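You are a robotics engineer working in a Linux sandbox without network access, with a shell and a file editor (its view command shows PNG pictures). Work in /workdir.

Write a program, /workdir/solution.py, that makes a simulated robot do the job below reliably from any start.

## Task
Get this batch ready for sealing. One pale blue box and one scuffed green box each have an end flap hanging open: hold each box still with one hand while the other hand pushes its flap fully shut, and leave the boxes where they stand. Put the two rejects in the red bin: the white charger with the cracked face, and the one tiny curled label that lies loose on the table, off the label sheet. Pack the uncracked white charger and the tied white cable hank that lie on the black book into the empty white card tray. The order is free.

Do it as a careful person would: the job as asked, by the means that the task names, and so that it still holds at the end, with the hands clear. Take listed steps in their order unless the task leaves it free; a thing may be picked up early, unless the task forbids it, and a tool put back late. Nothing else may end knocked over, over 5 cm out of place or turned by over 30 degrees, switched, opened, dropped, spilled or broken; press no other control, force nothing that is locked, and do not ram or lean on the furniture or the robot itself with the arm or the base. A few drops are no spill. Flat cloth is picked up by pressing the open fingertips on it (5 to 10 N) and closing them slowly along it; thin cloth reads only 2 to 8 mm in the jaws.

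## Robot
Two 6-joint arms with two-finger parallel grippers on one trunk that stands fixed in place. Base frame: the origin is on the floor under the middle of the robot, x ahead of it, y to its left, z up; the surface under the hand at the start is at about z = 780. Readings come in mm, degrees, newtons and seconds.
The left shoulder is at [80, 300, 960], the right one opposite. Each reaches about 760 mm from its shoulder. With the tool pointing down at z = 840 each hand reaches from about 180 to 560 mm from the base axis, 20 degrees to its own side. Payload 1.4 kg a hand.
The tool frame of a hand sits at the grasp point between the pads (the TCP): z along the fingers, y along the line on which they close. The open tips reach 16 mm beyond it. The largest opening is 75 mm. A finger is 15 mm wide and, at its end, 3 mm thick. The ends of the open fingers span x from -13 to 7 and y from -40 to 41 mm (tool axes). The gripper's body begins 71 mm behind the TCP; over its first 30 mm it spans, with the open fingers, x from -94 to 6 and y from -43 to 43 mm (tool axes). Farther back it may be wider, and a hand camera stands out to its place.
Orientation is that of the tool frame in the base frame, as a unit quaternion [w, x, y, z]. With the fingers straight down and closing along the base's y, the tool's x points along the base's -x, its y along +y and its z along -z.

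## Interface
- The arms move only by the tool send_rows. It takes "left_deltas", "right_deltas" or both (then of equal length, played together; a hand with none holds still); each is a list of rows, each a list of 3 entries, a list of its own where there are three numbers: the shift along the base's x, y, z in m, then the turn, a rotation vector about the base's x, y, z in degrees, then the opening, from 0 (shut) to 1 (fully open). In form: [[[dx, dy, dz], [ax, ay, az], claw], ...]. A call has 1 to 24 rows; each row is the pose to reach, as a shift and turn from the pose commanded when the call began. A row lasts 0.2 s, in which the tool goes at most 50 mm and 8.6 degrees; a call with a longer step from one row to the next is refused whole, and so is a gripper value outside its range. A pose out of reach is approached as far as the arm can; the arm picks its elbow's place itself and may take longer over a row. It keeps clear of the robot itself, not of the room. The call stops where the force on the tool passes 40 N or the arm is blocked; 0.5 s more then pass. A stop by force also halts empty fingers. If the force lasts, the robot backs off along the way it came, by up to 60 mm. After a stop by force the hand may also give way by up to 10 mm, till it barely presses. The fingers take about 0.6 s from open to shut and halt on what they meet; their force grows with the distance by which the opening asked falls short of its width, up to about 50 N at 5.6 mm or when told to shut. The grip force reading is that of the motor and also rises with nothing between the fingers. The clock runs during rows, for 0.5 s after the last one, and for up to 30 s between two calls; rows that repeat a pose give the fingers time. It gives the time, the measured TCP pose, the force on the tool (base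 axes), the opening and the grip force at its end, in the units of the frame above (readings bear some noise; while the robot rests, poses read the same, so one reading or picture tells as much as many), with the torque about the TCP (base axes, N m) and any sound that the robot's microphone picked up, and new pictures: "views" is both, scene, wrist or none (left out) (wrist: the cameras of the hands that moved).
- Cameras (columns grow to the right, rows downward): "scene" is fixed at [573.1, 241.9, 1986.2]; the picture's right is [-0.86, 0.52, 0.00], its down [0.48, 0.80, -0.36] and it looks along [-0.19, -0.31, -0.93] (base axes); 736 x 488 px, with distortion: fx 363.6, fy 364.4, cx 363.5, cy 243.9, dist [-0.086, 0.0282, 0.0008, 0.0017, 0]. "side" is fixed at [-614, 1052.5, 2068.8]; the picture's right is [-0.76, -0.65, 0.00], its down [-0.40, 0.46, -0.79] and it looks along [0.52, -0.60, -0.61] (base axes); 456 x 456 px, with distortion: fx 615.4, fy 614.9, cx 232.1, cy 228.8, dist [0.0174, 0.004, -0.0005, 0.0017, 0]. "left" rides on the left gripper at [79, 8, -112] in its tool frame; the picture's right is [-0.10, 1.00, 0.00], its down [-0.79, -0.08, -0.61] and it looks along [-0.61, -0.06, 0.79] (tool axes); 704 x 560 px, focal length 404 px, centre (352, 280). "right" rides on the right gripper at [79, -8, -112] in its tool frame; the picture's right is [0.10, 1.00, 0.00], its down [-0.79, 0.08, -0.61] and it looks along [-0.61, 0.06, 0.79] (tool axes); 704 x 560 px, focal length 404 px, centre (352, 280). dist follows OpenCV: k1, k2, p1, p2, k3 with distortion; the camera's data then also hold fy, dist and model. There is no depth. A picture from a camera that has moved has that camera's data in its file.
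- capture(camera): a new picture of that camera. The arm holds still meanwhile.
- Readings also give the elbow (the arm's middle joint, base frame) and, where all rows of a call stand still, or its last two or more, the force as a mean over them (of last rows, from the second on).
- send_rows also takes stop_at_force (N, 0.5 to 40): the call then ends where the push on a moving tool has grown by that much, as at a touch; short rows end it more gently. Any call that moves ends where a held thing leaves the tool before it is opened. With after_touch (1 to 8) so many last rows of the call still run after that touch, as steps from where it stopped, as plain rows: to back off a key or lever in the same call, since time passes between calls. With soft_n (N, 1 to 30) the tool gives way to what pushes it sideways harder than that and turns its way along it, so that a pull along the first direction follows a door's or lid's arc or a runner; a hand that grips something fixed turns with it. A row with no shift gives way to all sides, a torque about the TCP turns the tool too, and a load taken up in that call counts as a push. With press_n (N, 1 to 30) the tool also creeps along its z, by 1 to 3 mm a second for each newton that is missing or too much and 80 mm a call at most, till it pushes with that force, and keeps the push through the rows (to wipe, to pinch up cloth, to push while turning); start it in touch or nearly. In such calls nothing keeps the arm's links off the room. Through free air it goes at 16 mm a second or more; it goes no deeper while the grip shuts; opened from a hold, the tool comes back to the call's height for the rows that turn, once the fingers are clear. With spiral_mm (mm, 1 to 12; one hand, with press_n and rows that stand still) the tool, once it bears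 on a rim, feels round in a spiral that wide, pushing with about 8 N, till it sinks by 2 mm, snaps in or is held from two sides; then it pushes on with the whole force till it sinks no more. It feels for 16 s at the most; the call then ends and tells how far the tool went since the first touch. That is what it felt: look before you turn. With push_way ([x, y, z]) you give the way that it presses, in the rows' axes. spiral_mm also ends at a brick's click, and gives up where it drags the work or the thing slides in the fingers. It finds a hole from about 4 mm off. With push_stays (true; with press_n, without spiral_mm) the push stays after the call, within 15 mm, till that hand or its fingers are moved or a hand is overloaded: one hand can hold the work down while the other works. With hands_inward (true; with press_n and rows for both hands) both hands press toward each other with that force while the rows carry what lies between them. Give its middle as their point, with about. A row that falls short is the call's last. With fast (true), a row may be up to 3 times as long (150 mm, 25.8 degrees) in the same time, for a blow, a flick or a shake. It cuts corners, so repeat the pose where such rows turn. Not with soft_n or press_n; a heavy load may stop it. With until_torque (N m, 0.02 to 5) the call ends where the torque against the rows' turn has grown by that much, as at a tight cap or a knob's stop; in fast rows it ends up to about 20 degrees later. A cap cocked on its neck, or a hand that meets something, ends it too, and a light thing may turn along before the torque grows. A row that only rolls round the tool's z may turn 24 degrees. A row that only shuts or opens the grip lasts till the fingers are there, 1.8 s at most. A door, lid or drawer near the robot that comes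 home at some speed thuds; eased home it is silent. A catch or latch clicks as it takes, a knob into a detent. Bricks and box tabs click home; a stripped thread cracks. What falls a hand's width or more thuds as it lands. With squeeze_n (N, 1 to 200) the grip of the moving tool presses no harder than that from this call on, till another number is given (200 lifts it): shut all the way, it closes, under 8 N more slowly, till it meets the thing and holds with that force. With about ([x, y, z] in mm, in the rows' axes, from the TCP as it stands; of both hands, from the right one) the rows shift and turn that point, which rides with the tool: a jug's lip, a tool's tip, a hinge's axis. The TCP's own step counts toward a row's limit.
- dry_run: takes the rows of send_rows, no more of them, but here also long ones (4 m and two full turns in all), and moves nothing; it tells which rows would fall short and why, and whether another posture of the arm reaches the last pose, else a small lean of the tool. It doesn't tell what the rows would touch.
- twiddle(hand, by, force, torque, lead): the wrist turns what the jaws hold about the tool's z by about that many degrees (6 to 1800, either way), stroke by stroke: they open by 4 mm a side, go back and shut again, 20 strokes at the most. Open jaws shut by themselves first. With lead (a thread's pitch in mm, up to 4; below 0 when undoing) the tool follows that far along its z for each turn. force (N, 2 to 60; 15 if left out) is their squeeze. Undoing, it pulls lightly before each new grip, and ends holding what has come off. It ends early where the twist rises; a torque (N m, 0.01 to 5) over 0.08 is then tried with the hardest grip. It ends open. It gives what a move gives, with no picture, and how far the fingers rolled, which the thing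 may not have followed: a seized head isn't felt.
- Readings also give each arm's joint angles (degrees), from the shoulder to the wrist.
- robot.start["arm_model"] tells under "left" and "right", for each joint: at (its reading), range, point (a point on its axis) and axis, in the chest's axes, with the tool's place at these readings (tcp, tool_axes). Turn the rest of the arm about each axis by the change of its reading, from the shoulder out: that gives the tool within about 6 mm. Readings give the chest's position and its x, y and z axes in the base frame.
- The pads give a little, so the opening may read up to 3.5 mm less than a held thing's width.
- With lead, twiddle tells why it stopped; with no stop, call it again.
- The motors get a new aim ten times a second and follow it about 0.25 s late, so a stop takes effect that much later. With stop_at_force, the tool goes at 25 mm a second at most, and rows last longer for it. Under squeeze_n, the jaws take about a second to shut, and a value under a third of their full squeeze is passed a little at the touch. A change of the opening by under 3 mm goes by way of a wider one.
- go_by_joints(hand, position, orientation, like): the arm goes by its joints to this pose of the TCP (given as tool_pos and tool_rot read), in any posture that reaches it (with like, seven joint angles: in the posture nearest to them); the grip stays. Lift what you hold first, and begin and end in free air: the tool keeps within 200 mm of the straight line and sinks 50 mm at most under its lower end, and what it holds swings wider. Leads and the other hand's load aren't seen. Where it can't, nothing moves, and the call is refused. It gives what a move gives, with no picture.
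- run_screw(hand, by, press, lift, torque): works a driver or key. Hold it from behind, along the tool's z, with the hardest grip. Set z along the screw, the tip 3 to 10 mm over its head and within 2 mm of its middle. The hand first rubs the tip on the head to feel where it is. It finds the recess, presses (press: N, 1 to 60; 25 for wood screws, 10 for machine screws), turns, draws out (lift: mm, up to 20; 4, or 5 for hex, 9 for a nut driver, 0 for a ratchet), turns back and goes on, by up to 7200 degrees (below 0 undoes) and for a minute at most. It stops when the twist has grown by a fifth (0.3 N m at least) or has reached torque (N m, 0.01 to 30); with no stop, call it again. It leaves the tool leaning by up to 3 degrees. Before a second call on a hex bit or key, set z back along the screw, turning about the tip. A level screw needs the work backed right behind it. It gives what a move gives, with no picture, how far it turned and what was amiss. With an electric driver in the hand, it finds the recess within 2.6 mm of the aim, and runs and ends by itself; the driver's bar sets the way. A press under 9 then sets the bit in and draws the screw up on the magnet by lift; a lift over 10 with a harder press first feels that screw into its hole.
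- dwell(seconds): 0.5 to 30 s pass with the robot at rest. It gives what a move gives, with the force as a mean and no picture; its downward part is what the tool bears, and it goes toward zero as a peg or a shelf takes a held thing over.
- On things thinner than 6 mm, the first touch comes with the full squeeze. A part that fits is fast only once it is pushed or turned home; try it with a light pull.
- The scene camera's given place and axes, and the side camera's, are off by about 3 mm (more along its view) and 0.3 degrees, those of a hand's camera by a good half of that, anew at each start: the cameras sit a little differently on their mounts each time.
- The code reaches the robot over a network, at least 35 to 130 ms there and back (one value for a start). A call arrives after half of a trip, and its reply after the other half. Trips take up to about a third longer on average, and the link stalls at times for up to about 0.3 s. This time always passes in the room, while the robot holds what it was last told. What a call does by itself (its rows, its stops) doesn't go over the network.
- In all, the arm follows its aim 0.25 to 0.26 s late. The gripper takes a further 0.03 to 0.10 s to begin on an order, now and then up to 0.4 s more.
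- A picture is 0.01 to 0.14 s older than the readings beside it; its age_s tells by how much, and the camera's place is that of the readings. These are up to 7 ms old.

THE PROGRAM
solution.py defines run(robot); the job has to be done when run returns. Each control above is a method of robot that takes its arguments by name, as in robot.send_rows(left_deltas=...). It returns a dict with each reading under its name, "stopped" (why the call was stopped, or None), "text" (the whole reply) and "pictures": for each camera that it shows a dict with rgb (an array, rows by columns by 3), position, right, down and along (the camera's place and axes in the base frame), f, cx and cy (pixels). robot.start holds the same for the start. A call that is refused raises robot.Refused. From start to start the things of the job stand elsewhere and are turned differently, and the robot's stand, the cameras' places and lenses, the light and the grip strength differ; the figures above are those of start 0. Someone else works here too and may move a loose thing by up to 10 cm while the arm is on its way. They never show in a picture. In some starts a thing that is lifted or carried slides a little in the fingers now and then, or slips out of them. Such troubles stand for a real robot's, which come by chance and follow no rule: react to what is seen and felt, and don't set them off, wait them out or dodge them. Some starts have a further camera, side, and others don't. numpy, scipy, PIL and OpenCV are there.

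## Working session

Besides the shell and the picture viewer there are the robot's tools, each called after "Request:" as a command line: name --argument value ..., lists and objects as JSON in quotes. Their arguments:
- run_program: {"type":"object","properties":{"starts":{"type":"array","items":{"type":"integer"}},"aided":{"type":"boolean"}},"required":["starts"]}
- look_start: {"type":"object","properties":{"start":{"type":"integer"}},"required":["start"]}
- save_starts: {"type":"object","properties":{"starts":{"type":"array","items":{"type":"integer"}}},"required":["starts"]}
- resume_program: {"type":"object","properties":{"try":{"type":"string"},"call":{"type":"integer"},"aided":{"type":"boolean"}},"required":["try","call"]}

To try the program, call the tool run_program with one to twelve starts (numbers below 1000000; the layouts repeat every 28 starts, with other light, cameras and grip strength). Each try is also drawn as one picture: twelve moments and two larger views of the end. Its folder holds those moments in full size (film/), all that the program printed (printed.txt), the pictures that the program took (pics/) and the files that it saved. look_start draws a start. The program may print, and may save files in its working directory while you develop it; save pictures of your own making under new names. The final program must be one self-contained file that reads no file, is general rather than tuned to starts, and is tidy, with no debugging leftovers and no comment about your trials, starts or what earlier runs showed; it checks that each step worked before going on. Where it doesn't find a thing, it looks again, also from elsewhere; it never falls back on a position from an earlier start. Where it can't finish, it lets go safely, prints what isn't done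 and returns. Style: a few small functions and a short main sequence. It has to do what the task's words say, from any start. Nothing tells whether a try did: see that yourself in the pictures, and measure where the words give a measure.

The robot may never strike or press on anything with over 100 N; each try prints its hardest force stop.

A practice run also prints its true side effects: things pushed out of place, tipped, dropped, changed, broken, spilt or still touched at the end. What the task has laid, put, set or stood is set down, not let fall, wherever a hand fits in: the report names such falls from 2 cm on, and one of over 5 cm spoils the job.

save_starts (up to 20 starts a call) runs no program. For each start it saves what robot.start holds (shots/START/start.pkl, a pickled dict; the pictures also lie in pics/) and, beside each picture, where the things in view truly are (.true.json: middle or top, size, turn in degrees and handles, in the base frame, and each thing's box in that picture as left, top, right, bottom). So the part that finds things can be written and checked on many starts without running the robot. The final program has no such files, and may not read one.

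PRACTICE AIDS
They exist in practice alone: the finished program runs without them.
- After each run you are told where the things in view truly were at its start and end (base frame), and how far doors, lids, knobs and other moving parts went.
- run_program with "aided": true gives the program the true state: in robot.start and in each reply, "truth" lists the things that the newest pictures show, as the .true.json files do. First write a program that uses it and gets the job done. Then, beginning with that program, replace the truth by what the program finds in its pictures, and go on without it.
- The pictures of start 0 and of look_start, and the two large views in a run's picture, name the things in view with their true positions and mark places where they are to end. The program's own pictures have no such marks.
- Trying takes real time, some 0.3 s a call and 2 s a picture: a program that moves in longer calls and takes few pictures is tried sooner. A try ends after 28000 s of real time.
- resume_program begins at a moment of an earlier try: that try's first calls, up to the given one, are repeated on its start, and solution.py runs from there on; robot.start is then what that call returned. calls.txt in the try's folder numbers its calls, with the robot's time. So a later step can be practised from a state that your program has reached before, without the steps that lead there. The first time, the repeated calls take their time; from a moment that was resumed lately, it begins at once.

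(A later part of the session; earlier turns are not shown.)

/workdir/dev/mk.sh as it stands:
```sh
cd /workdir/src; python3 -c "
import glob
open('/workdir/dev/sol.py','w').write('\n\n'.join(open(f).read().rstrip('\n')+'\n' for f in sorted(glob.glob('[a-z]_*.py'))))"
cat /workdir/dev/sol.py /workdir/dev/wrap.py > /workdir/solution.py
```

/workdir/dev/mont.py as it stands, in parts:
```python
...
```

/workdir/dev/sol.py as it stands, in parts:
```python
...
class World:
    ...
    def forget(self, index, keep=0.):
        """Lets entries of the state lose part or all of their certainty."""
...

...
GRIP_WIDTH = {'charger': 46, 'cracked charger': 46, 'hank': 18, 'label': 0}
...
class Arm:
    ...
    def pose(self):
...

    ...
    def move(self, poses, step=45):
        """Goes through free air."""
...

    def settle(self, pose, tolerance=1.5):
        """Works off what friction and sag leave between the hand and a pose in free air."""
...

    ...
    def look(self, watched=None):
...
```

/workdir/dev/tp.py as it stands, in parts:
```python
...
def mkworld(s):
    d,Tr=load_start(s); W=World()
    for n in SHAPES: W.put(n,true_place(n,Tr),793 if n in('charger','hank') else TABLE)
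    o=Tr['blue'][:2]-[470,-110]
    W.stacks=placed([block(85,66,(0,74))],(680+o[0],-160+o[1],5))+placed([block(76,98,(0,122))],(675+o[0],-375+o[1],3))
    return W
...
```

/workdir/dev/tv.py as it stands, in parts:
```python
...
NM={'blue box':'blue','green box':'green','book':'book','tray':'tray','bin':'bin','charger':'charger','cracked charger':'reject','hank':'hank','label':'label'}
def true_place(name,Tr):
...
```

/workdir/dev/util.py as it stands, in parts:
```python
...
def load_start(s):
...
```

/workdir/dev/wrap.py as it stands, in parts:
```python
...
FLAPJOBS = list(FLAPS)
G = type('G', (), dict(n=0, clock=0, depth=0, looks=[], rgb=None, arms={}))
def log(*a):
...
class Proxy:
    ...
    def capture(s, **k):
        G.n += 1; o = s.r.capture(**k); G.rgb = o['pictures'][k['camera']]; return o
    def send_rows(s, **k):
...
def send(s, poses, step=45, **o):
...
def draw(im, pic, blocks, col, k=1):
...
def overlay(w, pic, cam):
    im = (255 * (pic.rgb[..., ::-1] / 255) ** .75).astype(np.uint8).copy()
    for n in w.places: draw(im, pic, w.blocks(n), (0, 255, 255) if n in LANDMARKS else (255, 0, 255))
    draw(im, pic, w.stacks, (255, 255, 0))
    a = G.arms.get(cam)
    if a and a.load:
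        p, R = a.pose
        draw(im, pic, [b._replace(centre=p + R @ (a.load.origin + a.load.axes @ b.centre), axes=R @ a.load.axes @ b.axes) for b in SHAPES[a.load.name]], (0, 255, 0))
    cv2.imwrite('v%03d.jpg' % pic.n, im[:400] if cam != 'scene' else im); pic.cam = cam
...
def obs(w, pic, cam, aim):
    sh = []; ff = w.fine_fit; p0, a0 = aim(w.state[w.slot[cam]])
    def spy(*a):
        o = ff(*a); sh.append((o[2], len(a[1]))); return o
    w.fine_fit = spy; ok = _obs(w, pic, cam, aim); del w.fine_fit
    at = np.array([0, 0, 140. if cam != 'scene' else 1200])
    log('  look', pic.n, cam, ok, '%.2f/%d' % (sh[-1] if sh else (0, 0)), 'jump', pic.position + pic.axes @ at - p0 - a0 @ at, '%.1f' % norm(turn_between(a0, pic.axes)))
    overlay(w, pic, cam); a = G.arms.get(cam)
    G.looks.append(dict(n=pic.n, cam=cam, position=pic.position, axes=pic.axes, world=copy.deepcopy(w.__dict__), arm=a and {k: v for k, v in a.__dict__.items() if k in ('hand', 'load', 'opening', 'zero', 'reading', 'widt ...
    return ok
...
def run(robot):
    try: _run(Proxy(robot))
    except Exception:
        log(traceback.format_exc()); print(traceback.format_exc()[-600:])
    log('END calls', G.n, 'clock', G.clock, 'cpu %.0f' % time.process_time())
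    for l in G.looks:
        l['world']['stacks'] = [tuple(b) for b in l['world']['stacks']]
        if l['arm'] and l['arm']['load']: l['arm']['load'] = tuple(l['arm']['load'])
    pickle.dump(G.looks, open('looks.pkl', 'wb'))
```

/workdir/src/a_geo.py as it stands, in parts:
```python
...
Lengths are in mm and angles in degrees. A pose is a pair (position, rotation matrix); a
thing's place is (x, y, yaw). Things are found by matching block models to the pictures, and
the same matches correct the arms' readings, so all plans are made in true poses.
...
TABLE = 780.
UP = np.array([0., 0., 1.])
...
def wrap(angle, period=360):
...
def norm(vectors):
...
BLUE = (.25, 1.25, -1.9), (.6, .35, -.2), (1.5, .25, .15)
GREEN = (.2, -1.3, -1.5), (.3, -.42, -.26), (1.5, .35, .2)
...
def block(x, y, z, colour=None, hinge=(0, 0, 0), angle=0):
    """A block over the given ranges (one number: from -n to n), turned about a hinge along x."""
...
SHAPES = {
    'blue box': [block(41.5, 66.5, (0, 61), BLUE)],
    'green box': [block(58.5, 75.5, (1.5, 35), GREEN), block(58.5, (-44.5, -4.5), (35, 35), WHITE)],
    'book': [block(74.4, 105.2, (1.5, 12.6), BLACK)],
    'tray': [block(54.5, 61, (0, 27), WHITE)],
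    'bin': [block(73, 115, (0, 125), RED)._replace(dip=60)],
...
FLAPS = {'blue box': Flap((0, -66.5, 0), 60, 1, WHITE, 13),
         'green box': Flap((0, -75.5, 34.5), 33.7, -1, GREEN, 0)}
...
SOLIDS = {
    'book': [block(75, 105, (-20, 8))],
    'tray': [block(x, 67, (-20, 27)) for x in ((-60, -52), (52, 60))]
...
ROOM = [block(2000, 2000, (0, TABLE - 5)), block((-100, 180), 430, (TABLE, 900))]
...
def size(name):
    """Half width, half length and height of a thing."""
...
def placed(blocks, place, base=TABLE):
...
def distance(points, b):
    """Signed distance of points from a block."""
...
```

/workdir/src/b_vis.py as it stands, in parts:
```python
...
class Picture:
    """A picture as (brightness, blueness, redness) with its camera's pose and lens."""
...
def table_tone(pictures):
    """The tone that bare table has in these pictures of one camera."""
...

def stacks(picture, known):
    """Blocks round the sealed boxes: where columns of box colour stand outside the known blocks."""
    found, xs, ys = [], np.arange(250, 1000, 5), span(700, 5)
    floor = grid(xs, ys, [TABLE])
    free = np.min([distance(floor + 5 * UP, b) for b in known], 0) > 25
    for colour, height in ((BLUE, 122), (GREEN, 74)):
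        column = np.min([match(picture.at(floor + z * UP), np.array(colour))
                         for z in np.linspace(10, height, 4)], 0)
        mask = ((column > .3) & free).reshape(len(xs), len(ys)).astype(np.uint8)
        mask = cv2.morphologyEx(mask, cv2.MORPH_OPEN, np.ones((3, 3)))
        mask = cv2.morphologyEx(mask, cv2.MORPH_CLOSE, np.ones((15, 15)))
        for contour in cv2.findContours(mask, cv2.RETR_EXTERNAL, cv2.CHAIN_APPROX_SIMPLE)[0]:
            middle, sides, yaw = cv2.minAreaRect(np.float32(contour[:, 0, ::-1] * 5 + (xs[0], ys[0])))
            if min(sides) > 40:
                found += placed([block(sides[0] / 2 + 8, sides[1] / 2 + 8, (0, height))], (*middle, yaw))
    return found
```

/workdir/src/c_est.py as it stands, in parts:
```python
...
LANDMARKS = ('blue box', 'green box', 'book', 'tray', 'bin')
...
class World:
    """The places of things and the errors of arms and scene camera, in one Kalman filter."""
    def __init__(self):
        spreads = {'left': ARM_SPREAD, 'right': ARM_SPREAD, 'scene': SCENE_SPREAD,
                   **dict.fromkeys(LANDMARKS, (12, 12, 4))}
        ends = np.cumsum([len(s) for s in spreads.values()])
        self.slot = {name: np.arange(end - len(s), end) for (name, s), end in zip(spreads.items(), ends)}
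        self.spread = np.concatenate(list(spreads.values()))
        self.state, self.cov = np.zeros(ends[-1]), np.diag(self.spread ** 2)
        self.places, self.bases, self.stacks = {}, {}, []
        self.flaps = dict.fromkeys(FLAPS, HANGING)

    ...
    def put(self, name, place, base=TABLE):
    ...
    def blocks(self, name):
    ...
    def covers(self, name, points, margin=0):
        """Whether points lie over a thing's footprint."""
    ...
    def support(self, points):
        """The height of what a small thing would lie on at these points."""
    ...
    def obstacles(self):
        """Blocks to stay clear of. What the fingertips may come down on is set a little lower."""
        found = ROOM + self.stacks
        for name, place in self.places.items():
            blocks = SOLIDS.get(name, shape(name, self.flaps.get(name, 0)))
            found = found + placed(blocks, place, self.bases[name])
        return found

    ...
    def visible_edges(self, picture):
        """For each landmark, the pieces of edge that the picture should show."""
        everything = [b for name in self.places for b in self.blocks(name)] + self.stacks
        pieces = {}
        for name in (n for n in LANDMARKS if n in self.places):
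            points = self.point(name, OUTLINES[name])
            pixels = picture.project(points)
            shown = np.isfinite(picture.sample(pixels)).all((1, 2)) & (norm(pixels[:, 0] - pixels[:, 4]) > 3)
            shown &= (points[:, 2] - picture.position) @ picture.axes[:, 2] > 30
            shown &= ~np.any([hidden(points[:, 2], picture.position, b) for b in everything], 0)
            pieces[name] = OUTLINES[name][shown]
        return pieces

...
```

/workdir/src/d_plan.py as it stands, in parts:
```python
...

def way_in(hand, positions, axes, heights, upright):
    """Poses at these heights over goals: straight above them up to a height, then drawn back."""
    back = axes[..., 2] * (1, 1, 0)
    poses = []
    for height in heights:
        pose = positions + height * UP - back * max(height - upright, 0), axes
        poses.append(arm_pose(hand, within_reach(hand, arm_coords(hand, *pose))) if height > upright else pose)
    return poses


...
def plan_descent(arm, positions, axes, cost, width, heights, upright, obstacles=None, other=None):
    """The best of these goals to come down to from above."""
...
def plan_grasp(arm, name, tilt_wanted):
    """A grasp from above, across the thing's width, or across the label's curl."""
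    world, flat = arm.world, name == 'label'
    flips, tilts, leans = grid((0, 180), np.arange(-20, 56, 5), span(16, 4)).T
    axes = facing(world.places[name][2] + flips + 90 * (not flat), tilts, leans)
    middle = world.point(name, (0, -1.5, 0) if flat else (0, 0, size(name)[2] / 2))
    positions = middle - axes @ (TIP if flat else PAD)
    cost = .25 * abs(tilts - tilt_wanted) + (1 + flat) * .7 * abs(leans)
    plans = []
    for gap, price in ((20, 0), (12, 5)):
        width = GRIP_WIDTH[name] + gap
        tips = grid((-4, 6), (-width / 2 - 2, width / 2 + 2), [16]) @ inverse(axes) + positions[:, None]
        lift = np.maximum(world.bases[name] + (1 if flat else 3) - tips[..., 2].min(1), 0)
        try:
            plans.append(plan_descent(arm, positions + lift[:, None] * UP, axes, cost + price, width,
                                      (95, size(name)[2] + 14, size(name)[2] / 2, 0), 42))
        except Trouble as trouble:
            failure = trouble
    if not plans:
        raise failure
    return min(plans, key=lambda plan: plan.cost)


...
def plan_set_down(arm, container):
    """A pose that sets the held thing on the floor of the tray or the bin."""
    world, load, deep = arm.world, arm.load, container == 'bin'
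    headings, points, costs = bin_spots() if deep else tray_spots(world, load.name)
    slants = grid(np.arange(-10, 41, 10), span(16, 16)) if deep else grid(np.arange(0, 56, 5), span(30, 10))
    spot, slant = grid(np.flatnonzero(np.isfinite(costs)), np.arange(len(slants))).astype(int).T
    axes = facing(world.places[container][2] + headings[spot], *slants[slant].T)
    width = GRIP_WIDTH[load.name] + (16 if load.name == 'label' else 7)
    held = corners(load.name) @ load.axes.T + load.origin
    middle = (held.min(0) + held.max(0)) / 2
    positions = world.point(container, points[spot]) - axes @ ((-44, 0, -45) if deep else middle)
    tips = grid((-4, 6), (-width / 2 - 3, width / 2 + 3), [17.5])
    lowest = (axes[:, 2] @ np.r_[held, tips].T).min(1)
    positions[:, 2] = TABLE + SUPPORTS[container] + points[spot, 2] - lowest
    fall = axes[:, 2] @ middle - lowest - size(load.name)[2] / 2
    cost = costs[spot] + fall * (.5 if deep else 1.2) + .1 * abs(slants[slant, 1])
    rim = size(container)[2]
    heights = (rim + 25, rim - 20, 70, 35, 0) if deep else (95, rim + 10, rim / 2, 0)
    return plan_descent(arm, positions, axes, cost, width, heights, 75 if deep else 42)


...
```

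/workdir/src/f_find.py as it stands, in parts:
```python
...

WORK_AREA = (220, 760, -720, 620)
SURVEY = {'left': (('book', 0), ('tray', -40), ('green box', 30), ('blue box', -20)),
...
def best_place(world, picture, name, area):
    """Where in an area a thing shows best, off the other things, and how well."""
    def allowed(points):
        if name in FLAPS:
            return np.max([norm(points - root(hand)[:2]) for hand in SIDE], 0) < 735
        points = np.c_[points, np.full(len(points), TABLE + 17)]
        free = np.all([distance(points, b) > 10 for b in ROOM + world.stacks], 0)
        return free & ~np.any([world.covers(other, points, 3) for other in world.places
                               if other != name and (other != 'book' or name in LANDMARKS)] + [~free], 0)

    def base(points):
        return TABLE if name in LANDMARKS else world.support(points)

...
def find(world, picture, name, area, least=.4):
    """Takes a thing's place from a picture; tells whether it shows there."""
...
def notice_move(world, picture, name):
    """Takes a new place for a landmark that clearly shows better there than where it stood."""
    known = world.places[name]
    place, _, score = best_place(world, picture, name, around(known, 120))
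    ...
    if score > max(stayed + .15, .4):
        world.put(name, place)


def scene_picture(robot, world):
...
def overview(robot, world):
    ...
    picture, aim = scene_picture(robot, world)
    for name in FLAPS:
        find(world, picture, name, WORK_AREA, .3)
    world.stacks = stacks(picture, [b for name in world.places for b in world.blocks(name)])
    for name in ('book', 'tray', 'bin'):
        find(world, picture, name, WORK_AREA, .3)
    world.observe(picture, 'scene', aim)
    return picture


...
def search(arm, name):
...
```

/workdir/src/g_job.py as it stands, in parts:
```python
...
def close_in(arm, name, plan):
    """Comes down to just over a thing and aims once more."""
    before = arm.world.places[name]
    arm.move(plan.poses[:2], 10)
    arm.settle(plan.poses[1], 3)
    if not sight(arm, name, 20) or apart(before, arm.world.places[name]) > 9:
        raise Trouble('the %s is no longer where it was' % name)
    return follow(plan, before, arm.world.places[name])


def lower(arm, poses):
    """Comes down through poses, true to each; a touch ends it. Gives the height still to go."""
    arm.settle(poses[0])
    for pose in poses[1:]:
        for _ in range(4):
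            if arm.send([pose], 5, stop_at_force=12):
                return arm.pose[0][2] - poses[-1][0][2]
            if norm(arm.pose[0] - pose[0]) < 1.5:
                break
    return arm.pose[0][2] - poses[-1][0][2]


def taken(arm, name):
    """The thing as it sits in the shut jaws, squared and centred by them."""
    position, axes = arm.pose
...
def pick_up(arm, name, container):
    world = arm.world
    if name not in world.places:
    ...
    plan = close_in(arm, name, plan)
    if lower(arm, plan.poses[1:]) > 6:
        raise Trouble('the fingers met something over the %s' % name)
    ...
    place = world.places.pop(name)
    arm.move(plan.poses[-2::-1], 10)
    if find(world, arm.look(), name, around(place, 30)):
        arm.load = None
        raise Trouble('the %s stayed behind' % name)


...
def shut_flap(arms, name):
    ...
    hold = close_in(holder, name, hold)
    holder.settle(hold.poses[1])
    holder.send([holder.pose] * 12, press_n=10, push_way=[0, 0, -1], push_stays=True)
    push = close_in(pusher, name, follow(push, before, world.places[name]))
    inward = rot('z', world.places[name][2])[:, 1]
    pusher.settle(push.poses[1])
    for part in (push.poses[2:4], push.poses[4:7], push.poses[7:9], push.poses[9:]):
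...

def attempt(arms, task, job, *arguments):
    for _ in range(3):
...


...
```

View /workdir/m.png

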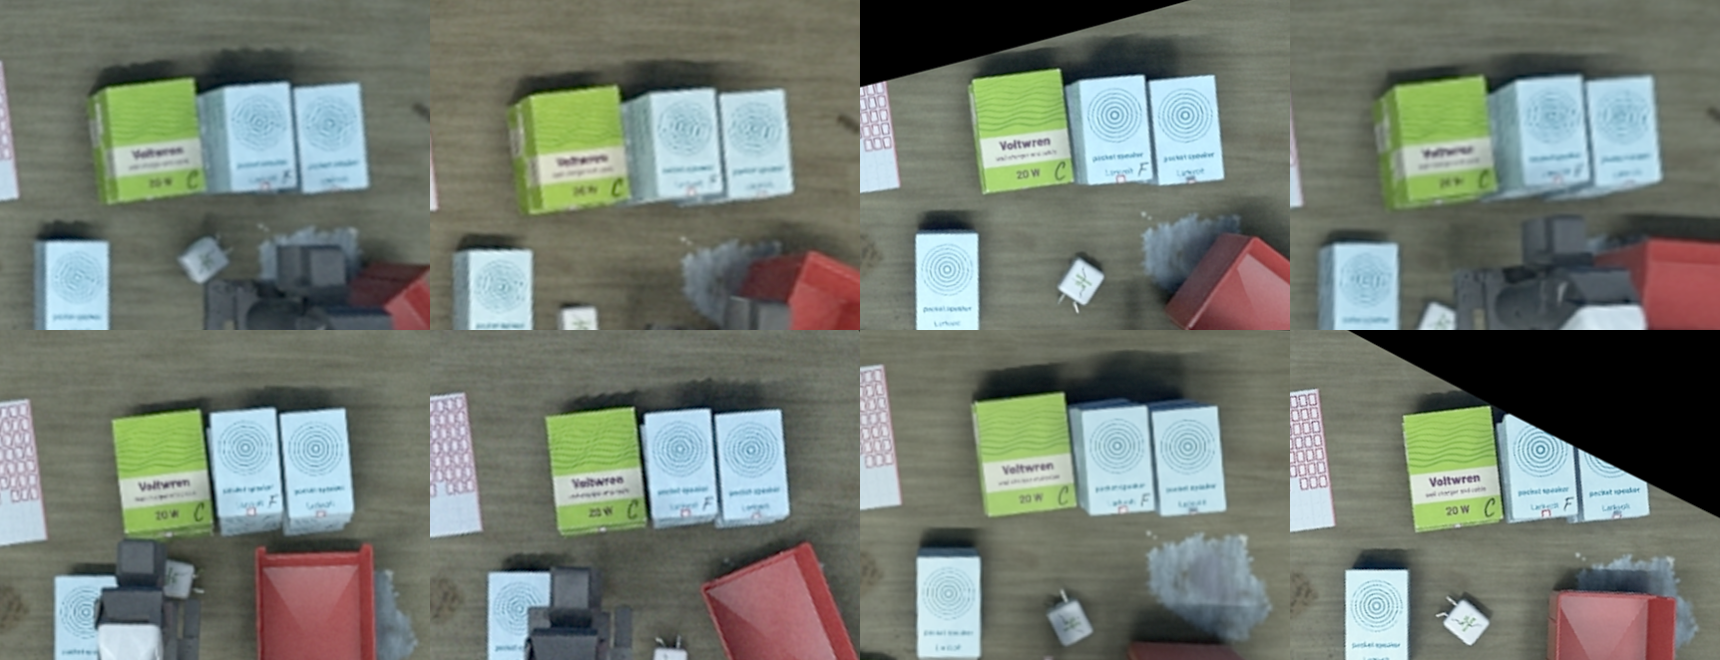

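```bash
cd /workdir/src; python3 - <<'E'
def sub(p,a,b,n=1):
    s=open(p).read(); assert a in s,(p,a); open(p,'w').write(s.replace(a,b) if n==0 else s.replace(a,b,n))
s=open('b_vis.py').read(); open('b_vis.py','w').write(s[:s.index('def stacks(')])
sub('a_geo.py',"""    'book': [block(74.4""","""    'blue stack': [block(89, 67, (0, 122), BLUE)],
    'green stack': [block(58.5, 75.5, (0, 107), GREEN)],
    'book': [block(74.4""")
sub('a_geo.py',"""    'book': [block(75, 105, (-20, 8))],""","""    'blue stack': [block(99, 77, (0, 125))],
    'green stack': [block(67, 84, (0, 110))],
    'book': [block(75, 105, (-20, 8))],""")
sub('c_est.py',"self.places, self.bases, self.stacks = {}, {}, []","self.places, self.bases = {}, {}")
sub('c_est.py',"found = ROOM + self.stacks","found = ROOM")
sub('c_est.py',"for b in self.blocks(name)] + self.stacks","for b in self.blocks(name)]")
sub('f_find.py',"""        points = np.c_[points, np.full(len(points), TABLE + 17)]
        free = np.all([distance(points, b) > 10 for b in ROOM + world.stacks], 0)
        return free & ~np.any([world.covers(other, points, 3) for other in world.places
                               if other != name and (other != 'book' or name in LANDMARKS)] + [~free], 0)
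""","""        others = [other for other in world.places if other != name and (other != 'book' or name not in GRIP_WIDTH)]
        return ~np.any([points[:, 0] < 200] + [world.covers(other, points, 3) for other in others], 0)
""")
sub('f_find.py',"return TABLE if name in LANDMARKS else world.support(points)","return world.support(points) if name in GRIP_WIDTH else TABLE")
sub('f_find.py',"""    for name in FLAPS:
        find(world, picture, name, WORK_AREA, .3)
    world.stacks = stacks(picture, [b for name in world.places for b in world.blocks(name)])
    for name in ('book', 'tray', 'bin'):
        find(world, picture, name, WORK_AREA, .3)
""","""    for name in ('blue box', 'green box', 'blue stack', 'green stack', 'book', 'tray', 'bin'):
        find(world, picture, name, TABLE_AREA, .3)
""")
sub('f_find.py',"WORK_AREA = (220, 760, -720, 620)","TABLE_AREA = (220, 820, -720, 620)")
sub('f_find.py',"WORK_AREA","TABLE_AREA",0)
sub('g_job.py',"WORK_AREA","TABLE_AREA",0)
sub('../dev/wrap.py',"    draw(im, pic, w.stacks, (255, 255, 0))\n","")
sub('../dev/wrap.py',"        l['world']['stacks'] = [tuple(b) for b in l['world']['stacks']]\n","")
sub('../dev/tp.py',"W.stacks=placed([block(85,66,(0,74))],(680+o[0],-160+o[1],5))+placed([block(76,98,(0,122))],(675+o[0],-375+o[1],3))","W.put('green stack',(680+o[0],-200+o[1],95)); W.put('blue stack',(675+o[0],-375+o[1],93))")
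sub('../dev/tp.py',"for n in SHAPES: W.put(","for n in NM: W.put(")
E
cd ../dev; sh mk.sh; cat > t8.py <<'E'
from tv import *
from mont import mont
ims=[]
for s in [s for s in range(28) if s!=17][int(sys.argv[1])::2]:
    d,Tr=load_start(s); o=Tr['blue'][:2]-[470,-110]; W=World(); d=d['pictures']['scene']
    p=Picture(d); p.tones-=table_tone([p]); out=[]
    for n in FLAPS: W.put(n,true_place(n,Tr))
    for n in ('blue stack','green stack'):
        pl,_,sc=best_place(W,p,n,TABLE_AREA); W.put(n,pl); out.append('%s %.2f'%(np.r_[pl[:2]-o,wrap(pl[2],180)].round(),sc))
    print(s,out)
E
export OMP_NUM_THREADS=1 OPENBLAS_NUM_THREADS=1; python3 t8.py 0 > o1.txt & python3 t8.py 1 > o2.txt; wait; cat o1.txt o2.txt; cd ../runs/010_start0; ls pics | tr '\n' ' '
```

```text
0 ['[ 667. -370.  -86.] 0.56', '[ 669. -198.  -85.] 0.58']
2 ['[ 679. -373.  -88.] 0.55', '[ 668. -195.  -85.] 0.49']
4 ['[ 677. -372.  -88.] 0.46', '[ 679. -214.  -83.] 0.61']
6 ['[ 677. -364.  -87.] 0.81', '[ 665. -210.  -83.] 0.60']
8 ['[ 680. -375.  -86.] 0.55', '[ 680. -211.  -83.] 0.68']
10 ['[ 674. -364.   89.] 0.55', '[ 667. -199.  -84.] 0.61']
12 ['[ 671. -362.  -89.] 0.64', '[ 668. -178.    7.] 0.47']
14 ['[ 679. -369.  -87.] 0.55', '[ 682. -203.  -83.] 0.60']
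16 ['[ 673. -368.   90.] 0.59', '[ 670. -199.  -84.] 0.57']
19 ['[ 677. -380.  -88.] 0.45', '[ 681. -219.  -84.] 0.57']
21 ['[ 679. -379.  -90.] 0.68', '[ 674. -211.  -84.] 0.62']
23 ['[ 669. -374.  -88.] 0.57', '[ 654. -214.  -82.] 0.46']
25 ['[ 685. -378.  -87.] 0.52', '[ 688. -215.  -84.] 0.51']
27 ['[ 677. -368.  -84.] 0.35', '[ 671. -212.  -84.] 0.68']
1 ['[ 673. -374.  -87.] 0.61', '[ 678. -220.  -84.] 0.70']
3 ['[ 664. -365.  -90.] 0.58', '[ 659. -190.  -84.] 0.53']
5 ['[ 677. -370.  -87.] 0.48', '[ 679. -207.  -83.] 0.60']
7 ['[ 675. -374.  -86.] 0.46', '[ 674. -210.  -84.] 0.62']
9 ['[ 668. -364.  -86.] 0.52', '[ 671. -195.  -83.] 0.56']
11 ['[ 679. -376.   90.] 0.54', '[ 671. -200.  -84.] 0.52']
13 ['[ 674. -373.   89.] 0.49', '[ 669. -209.  -84.] 0.63']
15 ['[ 674. -370.  -88.] 0.50', '[ 677. -207.  -83.] 0.53']
18 ['[ 674. -368.  -89.] 0.60', '[ 666. -211.  -83.] 0.55']
20 ['[ 680. -374.  -89.] 0.62', '[ 670. -206.  -82.] 0.56']
22 ['[ 671. -369.  -84.] 0.61', '[ 670. -215.  -84.] 0.68']
24 ['[ 671. -379.  -85.] 0.49', '[ 673. -206.  -84.] 0.57']
26 ['[ 676. -372.  -89.] 0.66', '[ 668. -206.  -84.] 0.58']
000_left.json 000_left.png 000_right.json 000_right.png 000_scene.json 000_scene.png 000_side.json 000_side.png 007_scene.json 007_scene.png 010_left.json 010_left.png 012_left.json 012_left.png 015_left.json 015_left.png 017_left.json 017_left.png 026_right.json 026_right.png 030_right.json 030_right.png 032_right.json 032_right.png 035_right.json 035_right.png 039_scene.json 039_scene.png 042_right.json 042_right.png 045_right.json 045_right.png 049_right.json 049_right.png 063_right.json 063_right.png 067_right.json 067_right.png 070_right.json 070_right.png 086_right.json 086_right.png 096_left.json 096_left.png 099_left.json 099_left.png 115_left.json 115_left.png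 119_left.json 119_left.png 121_left.json 121_left.png 130_left.json 130_left.png 133_left.json 133_left.png 137_left.json 137_left.png 142_left.json 142_left.png 146_left.json 146_left.png 150_left.json 150_left.png 166_left.json 166_left.png 175_left.json 175_left.png 178_right.json 178_right.png 181_right.json 181_right.png 193_left.json 193_left.png 202_left.json 202_left.png 212_left.json 212_left.png 214_left.json 214_left.png 216_left.json 216_left.png 225_right.json 225_right.png 227_left.json 227_left.png 230_left.json 230_left.png 239_right.json 239_right.png 247_right.json 247_right.png 257_right.json 257_right.png 259_right.json 259_right.png 261_right.json 261_right.png 
```

```bash
cd /workdir/dev; sed -i "s/block(58.5, 75.5, (0, 107), GREEN)/block(58.5, 75.5, (0, 72), GREEN)/; s/block(67, 84, (0, 110))/block(67, 84, (0, 76))/" ../src/a_geo.py; sh mk.sh; export OMP_NUM_THREADS=1 OPENBLAS_NUM_THREADS=1; python3 t8.py 0 > o1.txt & python3 t8.py 1 > o2.txt; wait; cat o1.txt o2.txt | cut -d, -f2 | tr '\n' ' '; cd ../runs/010_start0/pics; python3 ../../../dev/mont.py 4 440 130,570,60,340 049_right.png 063_right.png 067_right.png 070_right.png 175_left.png 193_left.png 202_left.png 212_left.png 214_left.png 216_left.png 247_right.png 257_right.png 259_right.png 261_right.png 239_right.png 230_left.png
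```

```text
 '[ 674. -213.  -84.] 0.71']  '[ 679. -212.  -84.] 0.74']  '[ 681. -216.  -83.] 0.65']  '[ 678. -209.  -83.] 0.68']  '[ 683. -215.  -84.] 0.68']  '[ 674. -204.  -86.] 0.69']  '[ 672. -207.  -83.] 0.73']  '[ 684. -210.  -83.] 0.69']  '[ 676. -210.  -84.] 0.72']  '[ 680. -221.  -83.] 0.61']  '[ 682. -218.  -86.] 0.71']  '[ 670. -216.  -86.] 0.59']  '[ 683. -220.  -84.] 0.62']  '[ 676. -213.  -83.] 0.71']  '[ 678. -220.  -84.] 0.69']  '[ 665. -207.  -85.] 0.71']  '[ 681. -213.  -84.] 0.72']  '[ 680. -216.  -85.] 0.70']  '[ 673. -209.  -84.] 0.75']  '[ 679. -214.  -84.] 0.73']  '[ 675. -214.  -85.] 0.67']  '[ 672. -210.  -83.] 0.64']  '[ 676. -209.  -84.] 0.63']  '[ 682. -212.  -85.] 0.63']  '[ 677. -213.  -84.] 0.73']  '[ 675. -219.  -83.] 0.68']  '[ 679. -212.  -86.] 0.68'] 
```

View /workdir/m.png

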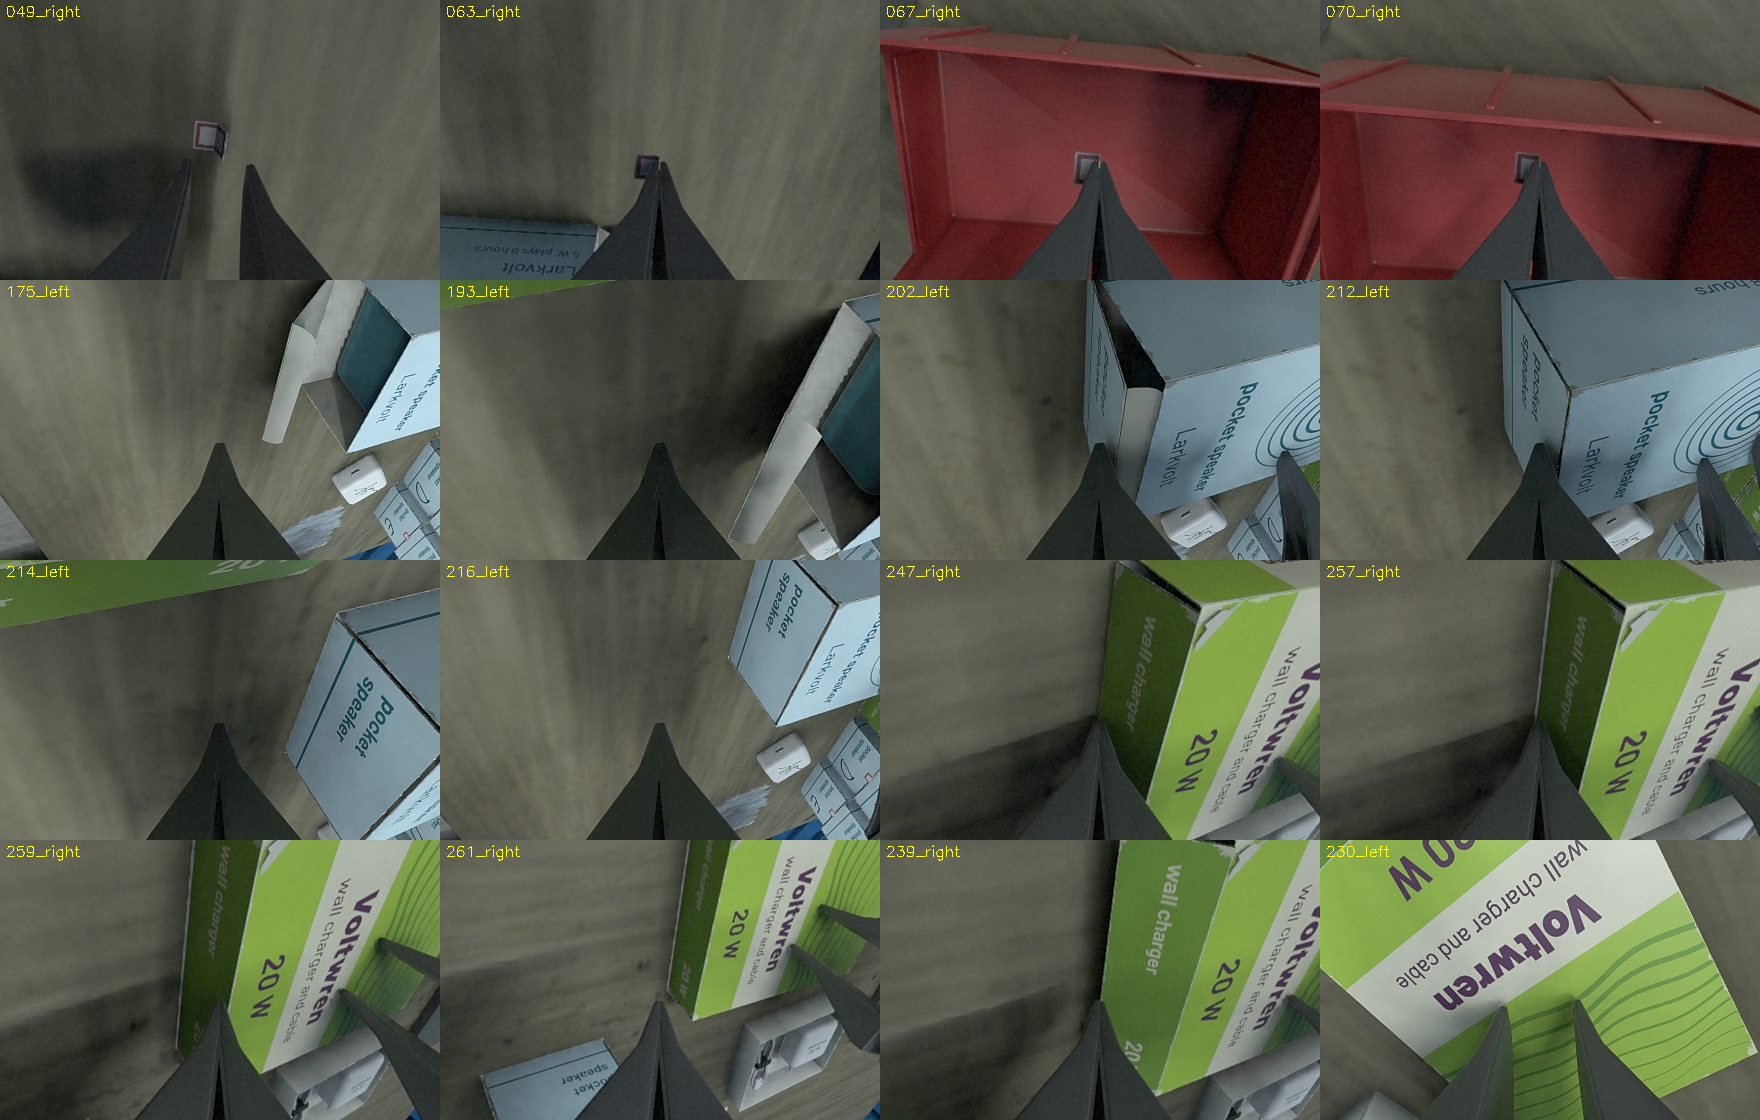

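```bash
cd /workdir/src; cat > ../dev/ed.py <<'E'
import os
def sub(p,a,b,n=1):
    p=os.path.join('/workdir/src',p); s=open(p).read(); assert a in s,(p,a); open(p,'w').write(s.replace(a,b) if n==0 else s.replace(a,b,n))
def func(p,name,new):
    """replace a top-level function or a method"""
    import re
    p=os.path.join('/workdir/src',p); s=open(p).read()
    m=re.search(r'^( *)def %s\('%name,s,re.M); assert m,name
    ind=m.group(1); e=re.compile(r'\n+(?= {0,%d}[^ \n])'%len(ind)).search(s,s.index('\n',m.end()))
    end=e.start() if e else len(s.rstrip('\n'))
    new=new.strip('\n')
    if not new: s=s[:m.start()]+s[end:].lstrip('\n')
    else: s=s[:m.start()]+new+s[end:]
    open(p,'w').write(s)
E
cd ../dev; python3 - <<'E'
from ed import *
func('g_job.py','lower','''
def lower(arm, poses):
    """Comes down through poses, true to each, till it is held up; gives the height still to go."""
    for position, axes in poses:
        for _ in range(4):
            aim = np.minimum(position, (np.inf, np.inf, arm.pose[0][2]))
            touched = arm.send([(aim, axes)], 5, stop_at_force=12)
            miss = arm.pose[0] - position
            if touched or (norm(miss[:2]) < 1.8 and miss[2] < 1.8):
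                break
        if touched or miss[2] > 6:
            break
    return arm.pose[0][2] - poses[-1][0][2]
''')
sub('d_plan.py',"(95, size(name)[2] + 14, size(name)[2] / 2, 0), 42))","stops(size(name)[2]), 42))")
sub('d_plan.py',"""    rim = size(container)[2]
    heights = (rim + 25, rim - 20, 70, 35, 0) if deep else (95, rim + 10, rim / 2, 0)
    return plan_descent(arm, positions, axes, cost, width, heights, 75 if deep else 42)""","""    return plan_descent(arm, positions, axes, cost, width, stops(size(container)[2]), 85 if deep else 42)""")
sub('d_plan.py',"def way_in(",'''def stops(top):
    """Heights over a goal at which to stop on the way down past a top or a rim."""
    return max(95, top + 40), top + 15, *np.linspace(top + 3, 0, 3 + int(top / 50))


def way_in(''')
sub('g_job.py',"if lower(arm, plan.poses[1:]) > 6:","if lower(arm, plan.poses[2:]) > 6:")
sub('g_job.py',"""    arm.move(plan.poses[:2], 10)
    arm.settle(plan.poses[1], 3)
    arm.look()
    lower(arm, plan.poses[1:])
""","""    plan = close_in(arm, container, plan)
    lower(arm, plan.poses[2:])
""")
sub('g_job.py',"""    arm.move(plan.poses[-2::-1], 10)
    arm.look()
""","""    position = position + 35 * UP
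    arm.move([(position, axes)], 5)
    arm.settle((position, axes), 8)
    arm.look()
    arm.move([pose for pose in plan.poses[::-1] if pose[0][2] > position[2]], 10)
    arm.look()
""")
sub('g_job.py',"""    holder.settle(hold.poses[1])
    holder.send([holder.pose] * 12, press_n=10,""","""    holder.send([holder.pose] * 14, press_n=13,""")
s=open('../src/g_job.py').read()
a=s.index("    pusher.settle(push.poses[1])"); b=s.index("def attempt")
s=s[:a]+'''    for part in (push.poses[1:4], push.poses[4:7], push.poses[7:9], push.poses[9:]):
        pusher.send(part, 5, stop_at_force=25)
    pusher.look()
    position, axes = push.poses[-1]
    for _ in range(12):
        gap = inward @ (position - pusher.pose[0]) + 3
        if gap < -2.5 or 'heard' in pusher.reply['text']:
            break
        pusher.send([(position + (6 - gap) * inward, axes)], 5, stop_at_force=25)
    pusher.settle((position - 15 * inward, axes), 8)
    pusher.move(push.poses[:1], 10)
    pusher.look()
    world.flaps[name] = 0
    holder.move(hold.poses[:1], 10)
    holder.settle(hold.poses[0], 8)


'''+s[b:]
open('../src/g_job.py','w').write(s)
sub('f_find.py',"""        world.put(name, place)
""","""        world.put(name, place)
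    world.forget(world.slot[name], .98)
""")
sub('../dev/wrap.py',"G.n += 1; o = s.r.capture(**k);","G.n += 1; G.shots.append(G.n); o = s.r.capture(**k);")
sub('../dev/wrap.py',"looks=[],","looks=[], shots=[],")
sub('../dev/wrap.py',"dict(n=pic.n, cam=cam,","dict(n=pic.n, k=G.shots.index(pic.n), cam=cam,")
E
sh mk.sh
```

```text
(no output)
```

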